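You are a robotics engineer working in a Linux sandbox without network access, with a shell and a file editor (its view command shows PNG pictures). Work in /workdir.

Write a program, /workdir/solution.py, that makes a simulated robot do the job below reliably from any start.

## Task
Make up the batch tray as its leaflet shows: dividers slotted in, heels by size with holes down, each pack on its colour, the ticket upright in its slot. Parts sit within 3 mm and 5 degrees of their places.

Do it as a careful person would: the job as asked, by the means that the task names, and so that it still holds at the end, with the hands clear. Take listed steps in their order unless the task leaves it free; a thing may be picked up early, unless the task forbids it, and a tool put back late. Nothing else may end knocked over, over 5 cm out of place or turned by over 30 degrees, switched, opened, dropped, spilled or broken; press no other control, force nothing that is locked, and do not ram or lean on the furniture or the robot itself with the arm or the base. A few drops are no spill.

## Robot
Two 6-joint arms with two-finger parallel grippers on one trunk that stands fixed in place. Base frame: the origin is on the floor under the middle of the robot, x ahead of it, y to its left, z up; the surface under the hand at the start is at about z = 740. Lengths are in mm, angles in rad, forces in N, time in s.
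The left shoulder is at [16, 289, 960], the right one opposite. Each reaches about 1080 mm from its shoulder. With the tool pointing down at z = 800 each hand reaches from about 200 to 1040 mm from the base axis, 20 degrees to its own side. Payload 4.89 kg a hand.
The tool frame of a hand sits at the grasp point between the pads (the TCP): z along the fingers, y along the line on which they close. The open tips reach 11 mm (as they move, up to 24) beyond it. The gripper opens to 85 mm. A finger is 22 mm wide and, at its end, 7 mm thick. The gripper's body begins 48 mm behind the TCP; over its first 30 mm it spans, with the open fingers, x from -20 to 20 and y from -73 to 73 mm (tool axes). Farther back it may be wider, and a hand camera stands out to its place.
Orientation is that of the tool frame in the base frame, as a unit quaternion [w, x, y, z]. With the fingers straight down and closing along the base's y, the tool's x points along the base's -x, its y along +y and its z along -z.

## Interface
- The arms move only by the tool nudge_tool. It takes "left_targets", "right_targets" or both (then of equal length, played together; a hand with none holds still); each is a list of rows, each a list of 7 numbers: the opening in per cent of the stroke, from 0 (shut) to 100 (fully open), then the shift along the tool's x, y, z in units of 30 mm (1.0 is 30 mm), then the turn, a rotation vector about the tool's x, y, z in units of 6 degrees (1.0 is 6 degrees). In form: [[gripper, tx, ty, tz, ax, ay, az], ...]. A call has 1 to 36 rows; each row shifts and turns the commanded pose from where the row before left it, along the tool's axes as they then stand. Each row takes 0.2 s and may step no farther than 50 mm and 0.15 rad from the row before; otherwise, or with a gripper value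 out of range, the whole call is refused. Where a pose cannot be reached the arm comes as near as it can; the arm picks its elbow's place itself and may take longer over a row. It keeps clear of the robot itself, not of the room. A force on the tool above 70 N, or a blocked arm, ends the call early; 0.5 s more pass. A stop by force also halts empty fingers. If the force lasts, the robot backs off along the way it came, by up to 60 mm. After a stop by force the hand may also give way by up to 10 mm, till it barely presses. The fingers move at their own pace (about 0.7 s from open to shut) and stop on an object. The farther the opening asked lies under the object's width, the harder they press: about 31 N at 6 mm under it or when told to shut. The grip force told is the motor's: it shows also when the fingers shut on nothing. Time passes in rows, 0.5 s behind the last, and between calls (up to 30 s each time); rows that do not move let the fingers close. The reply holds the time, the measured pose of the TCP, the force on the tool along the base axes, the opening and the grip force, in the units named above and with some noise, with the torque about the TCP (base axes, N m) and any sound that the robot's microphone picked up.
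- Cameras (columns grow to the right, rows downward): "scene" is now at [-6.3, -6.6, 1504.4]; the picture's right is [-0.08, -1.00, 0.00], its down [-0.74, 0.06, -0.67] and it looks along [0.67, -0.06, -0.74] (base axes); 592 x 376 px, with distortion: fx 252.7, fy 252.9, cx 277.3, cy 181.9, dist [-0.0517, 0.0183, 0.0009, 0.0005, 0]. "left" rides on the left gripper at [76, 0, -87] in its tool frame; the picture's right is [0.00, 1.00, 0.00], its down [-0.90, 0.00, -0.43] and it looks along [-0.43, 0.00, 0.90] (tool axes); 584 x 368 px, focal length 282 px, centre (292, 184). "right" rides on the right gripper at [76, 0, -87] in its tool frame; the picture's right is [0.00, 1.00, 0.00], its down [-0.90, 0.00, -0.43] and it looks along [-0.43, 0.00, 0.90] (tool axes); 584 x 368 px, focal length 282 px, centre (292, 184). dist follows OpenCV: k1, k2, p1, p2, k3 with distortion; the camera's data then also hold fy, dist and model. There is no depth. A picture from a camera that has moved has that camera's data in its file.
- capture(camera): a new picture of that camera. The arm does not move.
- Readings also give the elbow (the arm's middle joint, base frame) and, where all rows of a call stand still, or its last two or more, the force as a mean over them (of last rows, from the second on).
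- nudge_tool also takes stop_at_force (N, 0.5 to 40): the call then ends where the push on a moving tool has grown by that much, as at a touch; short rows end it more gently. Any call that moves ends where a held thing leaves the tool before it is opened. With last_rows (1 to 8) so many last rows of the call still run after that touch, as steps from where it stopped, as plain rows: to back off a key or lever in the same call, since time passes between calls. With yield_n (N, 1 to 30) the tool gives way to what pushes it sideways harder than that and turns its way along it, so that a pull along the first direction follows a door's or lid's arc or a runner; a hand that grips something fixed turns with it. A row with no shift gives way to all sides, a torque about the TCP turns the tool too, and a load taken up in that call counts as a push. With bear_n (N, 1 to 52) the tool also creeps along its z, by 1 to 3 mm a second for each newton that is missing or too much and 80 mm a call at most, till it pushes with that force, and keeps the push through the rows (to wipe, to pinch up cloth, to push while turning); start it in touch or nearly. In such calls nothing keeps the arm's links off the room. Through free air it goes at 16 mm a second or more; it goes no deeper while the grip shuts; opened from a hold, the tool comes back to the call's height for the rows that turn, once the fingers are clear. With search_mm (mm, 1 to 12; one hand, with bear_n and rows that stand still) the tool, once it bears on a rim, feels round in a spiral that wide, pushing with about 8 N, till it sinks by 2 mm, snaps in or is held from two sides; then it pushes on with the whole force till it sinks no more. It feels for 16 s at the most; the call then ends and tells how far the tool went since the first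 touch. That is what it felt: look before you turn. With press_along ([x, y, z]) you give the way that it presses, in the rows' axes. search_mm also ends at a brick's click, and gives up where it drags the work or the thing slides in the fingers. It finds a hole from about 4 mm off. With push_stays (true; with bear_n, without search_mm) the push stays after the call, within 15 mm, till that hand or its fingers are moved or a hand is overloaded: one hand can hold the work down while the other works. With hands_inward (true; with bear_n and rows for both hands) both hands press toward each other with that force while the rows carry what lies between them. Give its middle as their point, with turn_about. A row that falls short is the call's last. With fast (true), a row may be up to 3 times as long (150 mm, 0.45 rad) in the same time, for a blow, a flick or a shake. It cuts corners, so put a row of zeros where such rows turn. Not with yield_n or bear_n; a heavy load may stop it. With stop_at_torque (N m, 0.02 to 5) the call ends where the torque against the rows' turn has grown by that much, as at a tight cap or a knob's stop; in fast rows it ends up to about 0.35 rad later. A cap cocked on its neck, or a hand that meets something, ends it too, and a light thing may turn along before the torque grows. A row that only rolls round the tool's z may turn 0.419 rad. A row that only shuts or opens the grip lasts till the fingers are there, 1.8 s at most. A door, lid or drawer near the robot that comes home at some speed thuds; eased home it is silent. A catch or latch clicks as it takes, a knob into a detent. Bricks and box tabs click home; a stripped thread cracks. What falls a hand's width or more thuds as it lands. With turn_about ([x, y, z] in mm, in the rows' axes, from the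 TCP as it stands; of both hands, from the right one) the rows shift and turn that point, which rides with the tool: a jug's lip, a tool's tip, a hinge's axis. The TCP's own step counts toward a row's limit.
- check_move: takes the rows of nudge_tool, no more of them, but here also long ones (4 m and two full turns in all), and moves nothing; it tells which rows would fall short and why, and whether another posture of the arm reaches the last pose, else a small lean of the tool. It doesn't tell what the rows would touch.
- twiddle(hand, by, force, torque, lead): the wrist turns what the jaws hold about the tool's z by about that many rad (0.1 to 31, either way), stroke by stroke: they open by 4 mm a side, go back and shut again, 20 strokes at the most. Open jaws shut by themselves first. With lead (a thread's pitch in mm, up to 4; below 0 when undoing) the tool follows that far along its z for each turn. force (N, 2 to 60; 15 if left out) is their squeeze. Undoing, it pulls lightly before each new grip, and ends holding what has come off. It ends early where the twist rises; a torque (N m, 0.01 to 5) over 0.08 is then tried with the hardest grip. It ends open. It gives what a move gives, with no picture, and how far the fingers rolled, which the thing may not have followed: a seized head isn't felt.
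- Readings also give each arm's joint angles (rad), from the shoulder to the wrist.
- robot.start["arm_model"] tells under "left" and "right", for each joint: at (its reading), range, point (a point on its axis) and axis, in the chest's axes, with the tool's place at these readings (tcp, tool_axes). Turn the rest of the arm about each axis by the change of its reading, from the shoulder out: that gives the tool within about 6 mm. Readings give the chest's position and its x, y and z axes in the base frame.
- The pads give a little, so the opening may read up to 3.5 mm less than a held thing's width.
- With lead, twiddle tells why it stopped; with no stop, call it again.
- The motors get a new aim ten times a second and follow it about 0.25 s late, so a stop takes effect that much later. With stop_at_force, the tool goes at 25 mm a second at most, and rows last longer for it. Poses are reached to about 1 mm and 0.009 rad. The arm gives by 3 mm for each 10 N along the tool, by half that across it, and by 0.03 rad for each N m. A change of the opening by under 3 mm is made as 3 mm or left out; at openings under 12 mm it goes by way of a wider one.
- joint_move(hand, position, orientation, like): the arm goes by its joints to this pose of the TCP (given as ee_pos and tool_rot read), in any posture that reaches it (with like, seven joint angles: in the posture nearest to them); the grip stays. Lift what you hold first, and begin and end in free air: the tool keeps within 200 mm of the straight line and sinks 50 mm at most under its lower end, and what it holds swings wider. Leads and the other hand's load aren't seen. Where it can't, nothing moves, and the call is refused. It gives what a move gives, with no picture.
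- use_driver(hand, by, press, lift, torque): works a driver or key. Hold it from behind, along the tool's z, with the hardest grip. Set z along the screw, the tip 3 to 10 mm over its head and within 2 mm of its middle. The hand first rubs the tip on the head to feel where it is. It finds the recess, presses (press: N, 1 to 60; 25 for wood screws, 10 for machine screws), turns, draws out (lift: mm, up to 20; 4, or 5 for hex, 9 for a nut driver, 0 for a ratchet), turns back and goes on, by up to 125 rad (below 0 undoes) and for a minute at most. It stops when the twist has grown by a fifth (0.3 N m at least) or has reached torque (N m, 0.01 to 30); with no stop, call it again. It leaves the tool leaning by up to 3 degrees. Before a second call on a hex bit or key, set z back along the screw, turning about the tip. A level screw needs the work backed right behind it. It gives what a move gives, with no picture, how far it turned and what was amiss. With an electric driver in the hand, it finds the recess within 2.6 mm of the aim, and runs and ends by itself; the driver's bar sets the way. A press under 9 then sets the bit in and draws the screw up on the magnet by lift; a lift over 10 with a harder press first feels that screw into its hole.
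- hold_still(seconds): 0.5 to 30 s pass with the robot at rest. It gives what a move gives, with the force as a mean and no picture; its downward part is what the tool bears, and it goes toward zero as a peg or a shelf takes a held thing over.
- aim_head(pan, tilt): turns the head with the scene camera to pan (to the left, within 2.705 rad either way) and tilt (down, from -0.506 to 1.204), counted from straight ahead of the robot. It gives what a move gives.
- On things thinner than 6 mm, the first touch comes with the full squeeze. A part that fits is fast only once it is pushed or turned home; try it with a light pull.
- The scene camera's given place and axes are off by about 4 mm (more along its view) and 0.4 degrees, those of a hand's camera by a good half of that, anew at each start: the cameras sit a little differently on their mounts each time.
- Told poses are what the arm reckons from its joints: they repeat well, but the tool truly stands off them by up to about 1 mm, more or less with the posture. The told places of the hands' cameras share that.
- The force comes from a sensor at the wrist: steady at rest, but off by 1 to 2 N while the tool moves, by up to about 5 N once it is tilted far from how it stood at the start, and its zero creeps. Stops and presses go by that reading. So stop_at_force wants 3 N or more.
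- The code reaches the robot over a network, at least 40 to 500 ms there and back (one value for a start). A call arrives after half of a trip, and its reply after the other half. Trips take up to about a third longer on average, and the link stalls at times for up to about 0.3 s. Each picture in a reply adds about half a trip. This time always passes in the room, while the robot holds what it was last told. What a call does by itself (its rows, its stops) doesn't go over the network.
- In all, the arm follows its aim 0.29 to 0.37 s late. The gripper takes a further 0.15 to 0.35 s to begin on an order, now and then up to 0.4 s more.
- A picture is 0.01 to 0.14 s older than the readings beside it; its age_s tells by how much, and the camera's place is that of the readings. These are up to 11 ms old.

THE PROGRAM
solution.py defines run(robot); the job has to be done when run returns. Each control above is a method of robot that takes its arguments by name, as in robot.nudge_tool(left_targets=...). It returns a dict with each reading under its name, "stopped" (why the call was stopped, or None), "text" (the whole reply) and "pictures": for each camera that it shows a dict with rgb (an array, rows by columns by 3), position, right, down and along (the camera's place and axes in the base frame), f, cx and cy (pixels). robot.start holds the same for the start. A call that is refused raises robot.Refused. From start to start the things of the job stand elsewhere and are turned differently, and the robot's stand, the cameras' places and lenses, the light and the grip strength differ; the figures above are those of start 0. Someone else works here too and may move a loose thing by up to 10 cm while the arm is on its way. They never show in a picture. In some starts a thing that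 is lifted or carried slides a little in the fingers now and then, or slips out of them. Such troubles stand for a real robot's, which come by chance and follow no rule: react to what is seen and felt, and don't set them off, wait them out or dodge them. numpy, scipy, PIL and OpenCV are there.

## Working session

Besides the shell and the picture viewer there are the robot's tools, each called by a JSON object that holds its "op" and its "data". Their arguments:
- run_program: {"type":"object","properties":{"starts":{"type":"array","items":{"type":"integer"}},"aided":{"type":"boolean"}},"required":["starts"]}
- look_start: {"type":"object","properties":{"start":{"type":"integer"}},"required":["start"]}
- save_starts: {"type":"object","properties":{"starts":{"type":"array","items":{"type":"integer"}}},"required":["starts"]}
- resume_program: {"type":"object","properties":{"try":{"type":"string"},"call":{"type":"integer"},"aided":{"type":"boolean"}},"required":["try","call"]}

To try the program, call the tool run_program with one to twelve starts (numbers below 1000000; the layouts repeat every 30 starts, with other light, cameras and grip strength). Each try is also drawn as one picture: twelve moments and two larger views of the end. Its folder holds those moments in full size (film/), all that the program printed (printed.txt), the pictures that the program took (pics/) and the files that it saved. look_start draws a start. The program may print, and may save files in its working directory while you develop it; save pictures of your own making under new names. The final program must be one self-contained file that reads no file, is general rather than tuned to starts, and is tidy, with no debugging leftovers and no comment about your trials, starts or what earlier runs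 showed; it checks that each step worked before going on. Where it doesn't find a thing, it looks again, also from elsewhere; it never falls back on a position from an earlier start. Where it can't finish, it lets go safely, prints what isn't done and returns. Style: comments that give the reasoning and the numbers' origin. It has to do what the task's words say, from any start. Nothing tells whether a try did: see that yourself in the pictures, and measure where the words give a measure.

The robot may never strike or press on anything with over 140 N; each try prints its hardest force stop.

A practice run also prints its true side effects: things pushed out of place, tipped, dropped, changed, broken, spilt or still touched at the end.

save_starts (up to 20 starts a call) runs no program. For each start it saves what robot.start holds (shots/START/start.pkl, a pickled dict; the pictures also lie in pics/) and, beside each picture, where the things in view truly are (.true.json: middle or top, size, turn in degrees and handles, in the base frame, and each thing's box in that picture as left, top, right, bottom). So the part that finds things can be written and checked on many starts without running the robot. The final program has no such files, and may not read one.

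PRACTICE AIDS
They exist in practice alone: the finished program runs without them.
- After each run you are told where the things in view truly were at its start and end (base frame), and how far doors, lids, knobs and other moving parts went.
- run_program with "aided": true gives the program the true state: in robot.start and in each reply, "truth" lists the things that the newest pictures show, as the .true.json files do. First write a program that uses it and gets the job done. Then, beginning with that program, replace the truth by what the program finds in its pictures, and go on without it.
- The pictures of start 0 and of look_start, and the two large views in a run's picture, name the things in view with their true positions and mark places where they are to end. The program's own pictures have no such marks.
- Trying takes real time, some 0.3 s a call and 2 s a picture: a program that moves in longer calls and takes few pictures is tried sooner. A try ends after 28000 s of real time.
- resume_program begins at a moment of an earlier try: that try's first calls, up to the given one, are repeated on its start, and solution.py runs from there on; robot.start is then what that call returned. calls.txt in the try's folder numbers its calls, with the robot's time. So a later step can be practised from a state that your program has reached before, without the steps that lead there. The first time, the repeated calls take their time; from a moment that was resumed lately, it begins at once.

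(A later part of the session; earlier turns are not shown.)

```bash
cd /workdir && sed -n 1,520p solution.py
```

```text
"""Make up the batch tray: dividers, heels, packs and ticket, in the leaflet's order.

Every thing is found by fitting a model of its edges to pictures of the hand cameras. Since loose
things can be moved meanwhile, a part is looked at right before it is taken, and the tray right
before the part goes in. The part is then measured where it lies, and corrected if it is off. One
that is gone from its place or from the fingers is looked for and taken again, however it lies.

Lengths are in mm, angles in rad, forces in N; a pose is a 4 x 4 matrix in the base frame.
"""
import collections
import contextlib
import copy
import functools
import itertools

import cv2
import numpy as np
from scipy import ndimage
from scipy.spatial import ConvexHull
from scipy.spatial.transform import Rotation

DEG = np.pi / 180
HANDS = ("left", "right")
SIDE = {"left": 1, "right": -1}
OTHER = {"left": "right", "right": "left"}


# ------------------------------------------------------------------------------------ poses

def frame(position=(0, 0, 0), turn=(0, 0, 0)):
    pose = np.eye(4)
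    pose[:3, :3] = cv2.Rodrigues(np.array(turn, float))[0]
    pose[:3, 3] = position
    return pose


def flat(x, y, z, yaw=0.0):
    return frame((x, y, z), (0, 0, yaw))


def pitched(angle):
    return frame(turn=(0, angle, 0))


def raised(pose, height):
    return frame((0, 0, height)) @ pose


def inverse(pose):
    return np.linalg.inv(pose)


def apply(pose, points):
    return np.asarray(points, float) @ pose[:3, :3].T + pose[:3, 3]


def offset(a, b):
    """Shift and rotation vector that lead from pose a to pose b, in a's axes."""
    step = inverse(a) @ b
    return np.r_[step[:3, 3], Rotation.from_matrix(step[:3, :3]).as_rotvec()]


def distance(a, b):
    return np.linalg.norm(a[:2, 3] - b[:2, 3])


def yaw_of(pose):
    return np.arctan2(pose[1, 0], pose[0, 0])


def is_level(pose):
    return pose[2, 2] > np.cos(0.5 * DEG)


def wrap(angle):
    return (angle + np.pi) % (2 * np.pi) - np.pi


def corners(xs, ys, zs):
    return np.array(list(itertools.product(xs, ys, zs)), float)


# ----------------------------------------------------------------------------------- shapes
# All sizes were measured on close pictures of the parts. The tray's frame lies on the bench under
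# the middle of its inside: x along its length toward the packs, y toward the ticket's slot.
# A part's frame lies in the middle of its underside and is parallel to the tray's once it is in.

BENCH = 740.0                   # height of the bench top
FLOOR, RIM = 6.0, 28.0          # the tray's floor and the top of its walls, over the bench
INSIDE = (160.0, 117.0)         # half length and half width between the walls
WALL = 8.0
ROWS = {"large": 78.0, "medium": 0.0, "small": -78.0, "red": 78.0, "white": 0.0, "grey": -78.0}
HEEL_COLUMNS = (-119.0, -37.0)
PACK_COLUMN = 82.0
LONG_SLOTS, SHORT_SLOTS = (39.0, -39.0), (-78.0, 4.0)   # the long dividers are notched at SHORT_SLOTS
TICKET_SLOT = (82.0, 132.0)
RIB = (6.2, 6.5)                # how far the ribs beside a divider's slot reach from the wall and from the slot's middle

DIVIDER_LENGTH = {"long": 318.8, "short": 232.8}
DIVIDER_THICKNESS, DIVIDER_HEIGHT = 4.0, 22.0
NOTCH = [(-4.3, 0), (-2.4, 3.5), (-2.4, 11), (2.4, 11), (2.4, 3.5), (4.3, 0)]      # along the edge, depth
TICKET_SIZE = (66.0, 2.0, 55.0)
TICKET_IN_STAND, TICKET_IN_SLOT = 8.0, 12.0     # heights of its lower edge over the bench
RACK = (("short", -45.0), ("short", -15.0), ("long", 15.0), ("long", 45.0))     # across the rack
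HEEL_SIZE = {"large": (60.0, 51.0, 17.2), "medium": (53.0, 45.0, 14.9), "small": (46.0, 39.0, 12.3)}
HEEL_SLOPE = 0.158              # the top rises toward the round back; the third size is its middle
HEEL_WIDEST = 0.103             # so many lengths behind the middle
HEEL_TAPER = 0.92               # the size of the underside, which has the holes, against that of the top
PACK_HEIGHT = 21.5
# The top cover is 0.85 mm larger all round than the printed patch, and lies a little askew on its stack.
TOP_COVER = {"red": (1.0, 0.2, 0.35 * DEG), "white": (-0.3, -1.0, 0.55 * DEG), "grey": (1.1, 0.6, -1.5 * DEG)}

# Right halves of the coloured patches, from the hollow side to the bulging side.
PACK_HALF = {
    "red": [(0, -12.1), (8, -12.5), (19.4, -14.2), (51.3, -22.6), (57, -23.5), (59.2, -22.8),
            (63, -19.1), (68.3, -15.5), (70.5, -12), (71.5, -7.5), (70.3, -3.9), (66.7, -0.9),
            (55, 6.7), (38.5, 15.4), (30.5, 18.6), (20.5, 21.7), (8, 23.7), (0, 24.2)],
    "white": [(0, -12.2), (6, -12.3), (15.4, -13.7), (27.8, -16.7), (49, -23), (53.3, -23.5),
              (54.8, -22.9), (58, -18.6), (64, -15.1), (66.3, -10.5), (67, -5), (62.9, -1.1), (55, 4.8),
              (45.3, 10.8), (36.3, 15.5), (28.1, 18.9), (19.1, 21.9), (9.4, 23.7), (0, 24.1)],
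    "grey": [(0, -12.2), (5.3, -12.3), (15.9, -14.1), (44.8, -22.8), (48.7, -23.1), (52.7, -18.6),
             (58.9, -15.3), (61.3, -11), (62.1, -5.5), (58.6, -1.6), (50.8, 4.6), (42.9, 10),
             (30.6, 16.8), (17.5, 21.4), (9.6, 23.1), (0, 23.7)],
}

# The letters printed in the heels' cells, clockwise, so that the bright floor is on the left.
LETTER = {
    "large": [(8.8, -11.2), (-7.8, -11.2), (-7.8, 11.3), (-3.5, 11.3), (-3.5, -7.5), (8.8, -7.5)],
    "medium": [(-9.7, -9.1), (-9.7, 9.5), (-4.5, 9.5), (-0.1, -4), (4.3, 9.5), (9.4, 9.5), (9.4, -9.1),
               (6.2, -9.1), (6.2, 4.8), (1.2, -9.1), (-1.2, -9.1), (-6.5, 4.8), (-6.5, -9.1)],
    "small": [(-6.3, -10.2), (-9, -7.8), (-9.7, -5.4), (-6, -4.8), (-3.3, -7.6), (0.9, -8.1),
              (3.9, -7.3), (5.2, -4.6), (2.9, -2.1), (-4.2, -0.3), (-7.5, 1.5), (-8.9, 4.7),
              (-8.2, 8.5), (-5.5, 10.7), (-1.9, 11.6), (3.7, 11.3), (6.4, 10.2), (8.3, 6.8),
              (4.9, 5.9), (2.6, 8.2), (-1.2, 8.7), (-3.8, 7.8), (-4.8, 5.4), (-2.9, 3.2), (4.4, 1.4),
              (7.7, -0.3), (9.4, -4.5), (8.6, -7.9), (6, -10.2), (2.9, -11.2), (-2.8, -11.2)],
}

# What an edge looks like: brighter on its left, an outline that may step either way, or a thin
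# dark line. ABSENT marks where a BRIGHT_LEFT edge must not go on: in a notch or past an end.
BRIGHT_LEFT, OUTLINE, LINE, ABSENT = range(4)


def heel_outline(size):
    """Anticlockwise: a flat front, nearly straight flanks and half an ellipse for the back."""
    length, width, _ = HEEL_SIZE[size]
    arc = np.linspace(-np.pi / 2, np.pi / 2, 25)
    back = np.c_[length * (HEEL_WIDEST + (0.5 - HEEL_WIDEST) * np.cos(arc)), width / 2 * np.sin(arc)]
    return np.r_[[(-length / 2, -0.465 * width)], back, [(-length / 2, 0.465 * width)]]


def pack_outline(colour):
    half = np.array(PACK_HALF[colour], float)
    return np.r_[half, half[-2:0:-1] * (-1, 1)]


def grown(outline, margin):
    side = np.roll(outline, -1, 0) - outline
    after = side[:, ::-1] * (1, -1) / np.linalg.norm(side, axis=1)[:, None]
    before = np.roll(after, 1, 0)
    return outline + margin * (before + after) / (1 + np.sum(before * after, 1))[:, None]


def rectangle(half_x, half_y):
    return np.array([(-half_x, -half_y), (half_x, -half_y), (half_x, half_y), (-half_x, half_y)])


def at_height(outline, z):
    outline = np.asarray(outline, float)
    return np.c_[outline, np.broadcast_to(z, len(outline))]


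def along(path, spacing):
    """Points at about that spacing along a path, and its direction at each."""
    steps = np.diff(path, axis=0)
    lengths = np.linalg.norm(steps, axis=1)
    starts = np.r_[0, np.cumsum(lengths)]
    count = max(1, round(starts[-1] / spacing))
    stations = (np.arange(count) + 0.5) * starts[-1] / count
    piece = np.searchsorted(starts, stations) - 1
    tangents = steps[piece] / lengths[piece, None]
    return path[piece] + tangents * (stations - starts[piece])[:, None], tangents


class Model:
    """Points along a thing's edges, and boxes of its own that can hide them, in its frame."""

    def __init__(self, through=(0, 0, 0), solid=None):
        self.through = np.array(through, float)     # from a plate's face to its back
        self.planes = None if solid is None else ConvexHull(solid).equations
        self.points, self.tangents = np.zeros((0, 3)), np.zeros((0, 3))
        self.kinds = np.zeros(0, int)
        self.boxes, self.relief = [], None

    def trace(self, path, kind, spacing=2.0, closed=True):
        path = np.array(path, float)
        points, tangents = along(np.r_[path, path[:1]] if closed else path, spacing)
        self.points, self.tangents = np.r_[self.points, points], np.r_[self.tangents, tangents]
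        self.kinds = np.r_[self.kinds, np.full(len(points), kind)]
        return self

    def join(self, other, pose):
        self.points = np.r_[self.points, apply(pose, other.points)]
        self.tangents = np.r_[self.tangents, other.tangents @ pose[:3, :3].T]
        self.kinds = np.r_[self.kinds, other.kinds]
        return self

    def block(self, points, margin):
        """Hide what lies behind the box round these points. Edges on its top stay in view."""
        self.boxes.append((points.min(0) - (margin, margin, -0.05), points.max(0) + (margin, margin, -0.05)))
        return self

    def among(self, relief):
        """The same model, but hidden where the things in that relief stand in front of it."""
        model = copy.copy(self)
        model.relief = relief
        return model

    def contour(self, pose, eye):
        """The points in the base frame.

        A plate's narrow side is as bright as its face once it is turned up by 15 degrees; its far edge then shows.
        """
        points, through = apply(pose, self.points), pose[:3, :3] @ self.through
        outward = np.cross(through, self.tangents @ pose[:3, :3].T)
        bright = (outward[:, 2] > np.sin(15 * DEG) * np.linalg.norm(through)) & (np.sum(outward * (eye - points), 1) > 0)
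        return points + bright[:, None] * through

    def facing(self, pose, eye):
        """On a solid, an edge shows where a face beside it is turned to the eye by 6 degrees or more."""
        if self.planes is None:
            return np.ones(len(self.points), bool)
        ray = apply(inverse(pose), eye) - self.points
        nearer = self.points + ray / np.linalg.norm(ray, axis=1)[:, None]
        return (nearer @ self.planes[:, :3].T + self.planes[:, 3]).max(1) > np.sin(6 * DEG)

    def in_sight(self, pose, eye):
        clear = self.facing(pose, eye)
        if self.relief:
            points = apply(pose, self.points)
            rays = points + (eye - points) / (eye - points)[:, 2:] * np.arange(1.0, RIM, 2)[:, None, None]
            clear &= self.relief.depths(rays).max(0) < 2
        ray = apply(inverse(pose), eye) - self.points + 1e-9
        for low, high in self.boxes:
            a, b = (low - self.points) / ray, (high - self.points) / ray
            enter, leave = np.minimum(a, b).max(1), np.maximum(a, b).min(1)
            # A box behind the point does not hide it, but the point is then no part of an outline.
            clear &= (enter > leave) | ((leave < 0) & (self.kinds != OUTLINE))
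        return clear


class Kind:
    """A kind of part: its footprint, its height and the edges that show when it is the right way up."""

    def __init__(self, name, family, outline, height, model, rest=0.0):
        self.name, self.family, self.outline, self.height, self.upright = name, family, outline, height, model
        self.rest = rest        # height of its underside over the bench before it is taken
        self.faces = {}         # of a plate, the edges that show when its side +y or -y is up
        self.all_round = None   # of a heel, the edges on all its sides, for when it has turned over
        self.half_length = outline[:, 0].max()
        ring = along(np.r_[outline, outline[:1]], 6.0)[0]
        self.body = np.concatenate([at_height(ring, z) for z in np.linspace(0, height, 4)])
        self.middle = frame((0, 0, height / 2))

    def model(self, pose):
        if self.all_round and pose[2, 2] < np.cos(58 * DEG):
            return self.all_round
        # From 25 degrees on, a plate's face shows more of itself than its thin top.
        return self.faces[np.sign(pose[2, 1])] if self.faces and abs(pose[2, 1]) > 0.42 else self.upright

    def straightened(self, pose):
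        """Upright, with its top where it was."""
        return flat(*apply(pose, (0, 0, self.height))[:2], pose[2, 3], yaw_of(pose))

    def __str__(self):
        return f"{self.name} {self.family}".strip()


def face_models(thickness, strokes):
    """Both faces of a plate from (path, kind, spacing); paths are in x and z, anticlockwise as seen from -y."""
    faces = {side: Model(through=(0, -side * thickness, 0)) for side in (1, -1)}
    for (side, face), (path, kind, spacing) in itertools.product(faces.items(), strokes):
        face.trace([(x, side * thickness / 2, z) for x, z in path][::-side], kind, spacing, closed=False)
    return faces


def trace_bar(model, pose, start, end, kind, spacing=3.0):
    """Both edges of a divider's bright top, from start to end along it."""
    for way in (1, -1):
        edge = [(x, -way * DIVIDER_THICKNESS / 2, DIVIDER_HEIGHT) for x in (start, end)[::way]]
        model.trace(apply(pose, edge), kind, spacing, closed=False)


def divider_kind(name):
    half, height = DIVIDER_LENGTH[name] / 2, DIVIDER_HEIGHT
    upper, lower = (SHORT_SLOTS, ()) if name == "long" else ((), LONG_SLOTS[::-1])
    mouths = [x + side * NOTCH[-1][0] for x in upper for side in (-1, 1)]
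    stops = [-half] + mouths + [half]
    top = Model()
    for start, end in zip(stops[::2], stops[1::2]):
        trace_bar(top, frame(), start, end, BRIGHT_LEFT)
    for start, end in zip(mouths[::2], mouths[1::2]):
        trace_bar(top, frame(), start + 1.5, end - 1.5, ABSENT, 1.0)
    for way in (1, -1):
        top.trace([(way * half, way * y, height) for y in (-1.2, 1.2)], BRIGHT_LEFT, 0.4, closed=False)
        trace_bar(top, frame(), way * (half + 22) - 18, way * (half + 22) + 18, ABSENT)
    kind = Kind(name, "divider", rectangle(half, DIVIDER_THICKNESS / 2), height, top, rest=6.0)
    profile = ([(-half, 0)] + [(x + dx, depth) for x in lower for dx, depth in NOTCH] + [(half, 0), (half, height)]
               + [(x - dx, height - depth) for x in upper[::-1] for dx, depth in NOTCH] + [(-half, height), (-half, 0)])
    # A wall or a strip of tape has two long edges too, so ends and notches get more points to the millimetre.
    strokes = [(edge, BRIGHT_LEFT, 4.0 if abs(edge[1][0] - edge[0][0]) > 10 else 1.8) for edge in zip(profile, profile[1:])]
    strokes += [([(x - 18 * way, z), (x + 18 * way, z)], ABSENT, 4.0)
                for x in (half + 22, -half - 22) for way, z in ((1, 0), (-1, height))]
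    kind.faces = face_models(DIVIDER_THICKNESS, strokes)
    return kind


def heel_kind(size):
    outline = heel_outline(size)
    top = at_height(outline, HEEL_SIZE[size][2] + HEEL_SLOPE * outline[:, 0])
    kind = Kind(size, "heel", outline, top[:, 2].max(), Model().trace(top, BRIGHT_LEFT))
    kind.body[:, 2] *= (HEEL_SIZE[size][2] + HEEL_SLOPE * kind.body[:, 0]) / kind.height
    underside = at_height(HEEL_TAPER * outline, 0)
    hollow = at_height(outline * (0.57, 0.485) - (0.064 * HEEL_SIZE[size][0], 0), 0)
    kind.all_round = Model(solid=np.r_[top, underside]).trace(top, OUTLINE).trace(underside, OUTLINE).trace(hollow, OUTLINE, 4)
    for corner in (0, -1):
        kind.all_round.trace([top[corner], underside[corner]], OUTLINE, closed=False)
    return kind


def pack_kind(colour):
    outline = grown(pack_outline(colour), 0.85)
    x, y, yaw = TOP_COVER[colour]
    top = apply(flat(x, y, 0, yaw), at_height(outline, PACK_HEIGHT))
    return Kind(colour, "pack", outline, PACK_HEIGHT, Model().trace(top, BRIGHT_LEFT))


def ticket_kind():
    length, thickness, height = TICKET_SIZE
    x, y = length / 2, thickness / 2
    standing, hidden = Model(), RIM - TICKET_IN_SLOT        # by its stand or its slot
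    for side in (1, -1):
        standing.trace([(-x, side * y, hidden), (-x, side * y, height), (x, side * y, height), (x, side * y, hidden)],
                       OUTLINE, closed=False)
        # All that shows of its ends from straight above.
        standing.trace([(side * x, -0.5, height), (side * x, 0.5, height)], OUTLINE, 0.2, closed=False)
    standing.block(corners((-x, x), (-y, y), (0, height)), -0.05)
    kind = Kind("", "ticket", rectangle(x, y), height, standing, rest=TICKET_IN_STAND)
    kind.faces = face_models(thickness, [([(-x, 0), (x, 0), (x, height), (-x, height), (-x, 0)], OUTLINE, 2.0)])
    return kind


DIVIDERS = {name: divider_kind(name) for name in DIVIDER_LENGTH}
HEELS = [heel_kind(size) for size in HEEL_SIZE]
PACKS = [pack_kind(colour) for colour in PACK_HALF]
TICKET = ticket_kind()
# The ticket when it has fallen on a face, with its top toward -y, and the ticket's own frame in that one.
CARD_OUTLINE = rectangle(TICKET_SIZE[0] / 2, TICKET_SIZE[2] / 2)
CARD = Kind("fallen", "ticket", CARD_OUTLINE, TICKET_SIZE[1], Model().trace(at_height(CARD_OUTLINE, TICKET_SIZE[1]), OUTLINE))
TICKET_ON_CARD = frame((0, TICKET_SIZE[2] / 2, TICKET_SIZE[1] / 2), (np.pi / 2, 0, 0))

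# The places in the tray's frame, in the leaflet's order. A plate that is the same at both ends may stand either way round.
PLACES = {
    DIVIDERS["long"]: [flat(0, y, FLOOR) for y in LONG_SLOTS],
    DIVIDERS["short"]: [flat(x, 0, FLOOR, way * np.pi / 2) for x in SHORT_SLOTS for way in (1, -1)],
    **{kind: [flat(x, ROWS[kind.name], FLOOR) for x in HEEL_COLUMNS] for kind in HEELS},
    **{kind: [flat(PACK_COLUMN, ROWS[kind.name], FLOOR)] for kind in PACKS},
    TICKET: [flat(*TICKET_SLOT, TICKET_IN_SLOT, yaw) for yaw in (0, np.pi)],
}


def tray_model(contents=(), dividers=True):
    """The prints on the tray's floor and the tops of its ribs and dividers; contents are (kind, pose in the tray)."""
    model, z = Model(), FLOOR + 0.3
    for size, x in itertools.product(HEEL_SIZE, HEEL_COLUMNS):
        model.trace(at_height(heel_outline(size) + (x, ROWS[size]), z), LINE, 4)
        model.trace(at_height(np.add(LETTER[size], (x, ROWS[size])), z), BRIGHT_LEFT, 3)
    for colour in PACK_HALF:
        model.trace(at_height(pack_outline(colour) + (PACK_COLUMN + 0.2, ROWS[colour]), z), OUTLINE, 4)
    x, y = INSIDE
    for way in (1, -1):
        model.block(corners((way * x, way * (x + WALL)), (-y, y), (FLOOR, RIM)), 1.5)
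        model.block(corners((-x, x), (way * y, way * (y + WALL)), (FLOOR, RIM)), 1.5)
        slots = [flat(way * x, slot, RIM, np.pi * (way > 0)) for slot in LONG_SLOTS]       # each with x out of its wall
        slots += [flat(slot, way * y, RIM, -way * np.pi / 2) for slot in SHORT_SLOTS]
        for slot, side in itertools.product(slots, (1, -1)):
            # A rib's outer side and its front, which is 2 mm wide, short of their corners.
            for edge, spacing in (([(1.5, RIB[1]), (5.5, RIB[1])], 1.0), ([(RIB[0], 6.0), (RIB[0], 5.0)], 0.5)):
                model.trace(apply(slot, at_height(edge, 0) * (1, -side, 1))[::side], BRIGHT_LEFT, spacing, closed=False)
    for kind, pose in contents:
        model.block(apply(pose, kind.body), 1.5)
        if dividers and kind.family == "divider" and is_level(pose):
            half = kind.half_length - 8        # short of the ribs
            trace_bar(model, pose, -half, half, BRIGHT_LEFT, 6.0)
    return model

# ----------------------------------------------------------------------------------- vision

BURNT = 248     # a colour this bright has run into the camera's limit


def tip_reach(opening):
    """How far the finger tips stand beyond the TCP: they swing on 57.5 mm links."""
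    return np.sqrt(57.5 ** 2 - (opening / 2 - 5.5) ** 2) - 33.0


def finger_bodies(opening):
    """Convex pieces of both fingers in the tool frame: pad, its backing and the linkage."""
    y, tip = opening / 2, tip_reach(opening)
    finger = [corners((-11, 11), (y, y + 7), (tip - 38, tip)),
              np.r_[corners((-8, 8), (y + 7,), (tip - 42, tip - 5)), corners((-8, 8), (y + 13.5,), (tip - 42, tip - 9))],
              np.r_[corners((-15, 15), (y, y + 33), (tip - 41,)), corners((-20, 20), (7, 70), (-72,))]]
    return finger + [piece * (1, -1, 1) for piece in finger]


HAND_BODIES = [np.r_[corners((-20, 20), (-20, 20), (-48,)), corners((-56, 42), (-72, 72), (-80, -95)),
                     corners((-56, 56), (-56, 56), (-300,))],
               corners((40, 100), (-24, 24), (-80, -130))]


class View:
    """A hand camera's picture, with its place and the parts of it that hands and loads hide."""

    def __init__(self, hand, picture, mount, spill=0.0):
        axes = np.column_stack([picture["right"], picture["down"], picture["along"]])
        self.told = frame(picture["position"], Rotation.from_matrix(axes).as_rotvec())
        self.hand, self.mount, self.spill = hand, mount, spill
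        self.f = picture["f"]
        # The given centre counts from the picture's corner, the arrays from the first pixel's middle.
        self.centre = np.array([picture["cx"], picture["cy"]]) - 0.5
        self.image = cv2.GaussianBlur(np.asarray(picture["rgb"], np.float32), (0, 0), 0.6)
        self.free = np.zeros(self.image.shape[:2], np.uint8)
        self.free[3:-3, 3:-3] = 1
        # Most of a picture is plain, so the median step between pixels tells the grain.
        self.grain = 1.0 + 2.0 * np.median(np.abs(self.image[:, 2:] - self.image[:, :-2]))

    @property
    def pose(self):
        return self.told @ frame(self.mount[:3], self.mount[3:])

    def project(self, points):
        local = apply(inverse(self.pose), points)
        return local[..., :2] / np.maximum(local[..., 2:], 5.0) * self.f + self.centre, local

    def rays(self, pixels):
        """For each pixel, the step along its ray that goes 1 mm deeper into the picture."""
        level = (pixels - self.centre) / self.f
        return np.concatenate([level, np.ones_like(level[..., :1])], -1) @ self.pose[:3, :3].T

    def paint(self, mask, points, value, margin):
        pixels, local = self.project(points)
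        if local[:, 2].max() > 20:
            hull = cv2.convexHull(np.round(pixels).astype(np.int32))
            cv2.fillConvexPoly(mask, hull, value)
            cv2.polylines(mask, [hull], True, value, 2 * margin)

    def hide(self, points, margin=3):
        self.paint(self.free, points, 0, margin)

    def sample(self, pixels, source=None):
        pixels = pixels.astype(np.float32)
        return cv2.remap(self.image if source is None else source, pixels[..., 0], pixels[..., 1],
                         cv2.INTER_LINEAR)

    def shows(self, points):
        return self.sample(self.project(points)[0][None], self.free)[0] > 0

    def is_white(self, pixels):
        return self.sample(pixels[None])[0].min(1) > BURNT

    def colours(self, points, source=None):
        pixels = self.project(points)[0][None]
        return self.sample(pixels, source)[0][self.sample(pixels, self.free)[0] > 0]

    def plan(self, grid):
        """The picture redrawn on a level grid of points, and where that is not hidden."""
        pixels, local = self.project(grid)
        cell = np.linalg.norm(grid[0, 1] - grid[0, 0]) * self.f / max(np.median(local[..., 2]), 50)
        smooth = cv2.GaussianBlur(self.image, (0, 0), max(0.3, 0.4 * cell))
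        return self.sample(pixels, smooth), self.sample(pixels, self.free) > 0


class Match:
    """Where a model's visible edges show in a picture, looking up to reach mm to either side.

    Per point: off, how far beside it the edge lies (px); clear, how plain that edge is (0 to 1);
    scale, the size of a millimetre (px); by_pose and by_mount, how the point moves across its edge
    with the thing's pose and with the camera's.
    """

    def __init__(self, view, model, pose, reach):
        points = model.contour(pose, view.pose[:3, 3])
        pixels, local = view.project(points)
        tangent = view.project(points + model.tangents @ pose[:3, :3].T)[0] - pixels
        scale = view.f / np.maximum(local[:, 2], 5.0)
        length = np.linalg.norm(tangent, axis=1)
        self.seen = seen = (view.shows(points) & (length > 0.25 * scale)
                            & model.in_sight(pose, view.pose[:3, 3]))
        self.reach, self.scale, self.kinds = reach, scale[seen], model.kinds[seen]
        local, tangent = local[seen], tangent[seen] / length[seen, None]
        normal = tangent[:, ::-1] * (1, -1)
        self.off = self.clear = np.zeros(0)
        if seen.any():
            self.off, self.clear = self.search(view, pixels[seen], tangent, normal)
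        in_camera = np.c_[normal, -np.sum(normal * local[:, :2], 1) / local[:, 2]] * self.scale[:, None]
        in_thing = in_camera @ view.pose[:3, :3].T @ pose[:3, :3]
        self.by_pose = np.c_[in_thing, np.cross(model.points[seen], in_thing)]
        self.by_mount = -np.c_[in_camera, np.cross(local, in_camera)]

    def search(self, view, pixels, tangent, normal):
        span = max(2.5, self.reach * np.median(self.scale))
        steps = np.arange(-np.ceil(2 * span) - 3, np.ceil(2 * span) + 4) / 2     # half pixels
        across = pixels[:, None] + normal[:, None] * steps[:, None]
        profile = sum(view.sample(across + k * tangent[:, None]) for k in (-1, 0, 1)) / 3
        # The colour that shows a step best counts: where red and green are burnt out, blue may not be.
        # And against the white patch, wood is not brighter but only warmer.
        rise = profile[:, 5:-1] - profile[:, 1:-5]
        brighter = np.maximum(rise.max(2), (rise[..., 0] - rise[..., 2]) / np.sqrt(2))
        dip = (profile[:, 6:] + profile[:, :-6] - 2 * profile[:, 3:-3]).mean(2)
        kinds, steps = self.kinds[:, None], steps[3:-3]
        response = np.select([kinds == LINE, kinds == OUTLINE], [dip, np.abs(rise).max(2)], brighter)
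```

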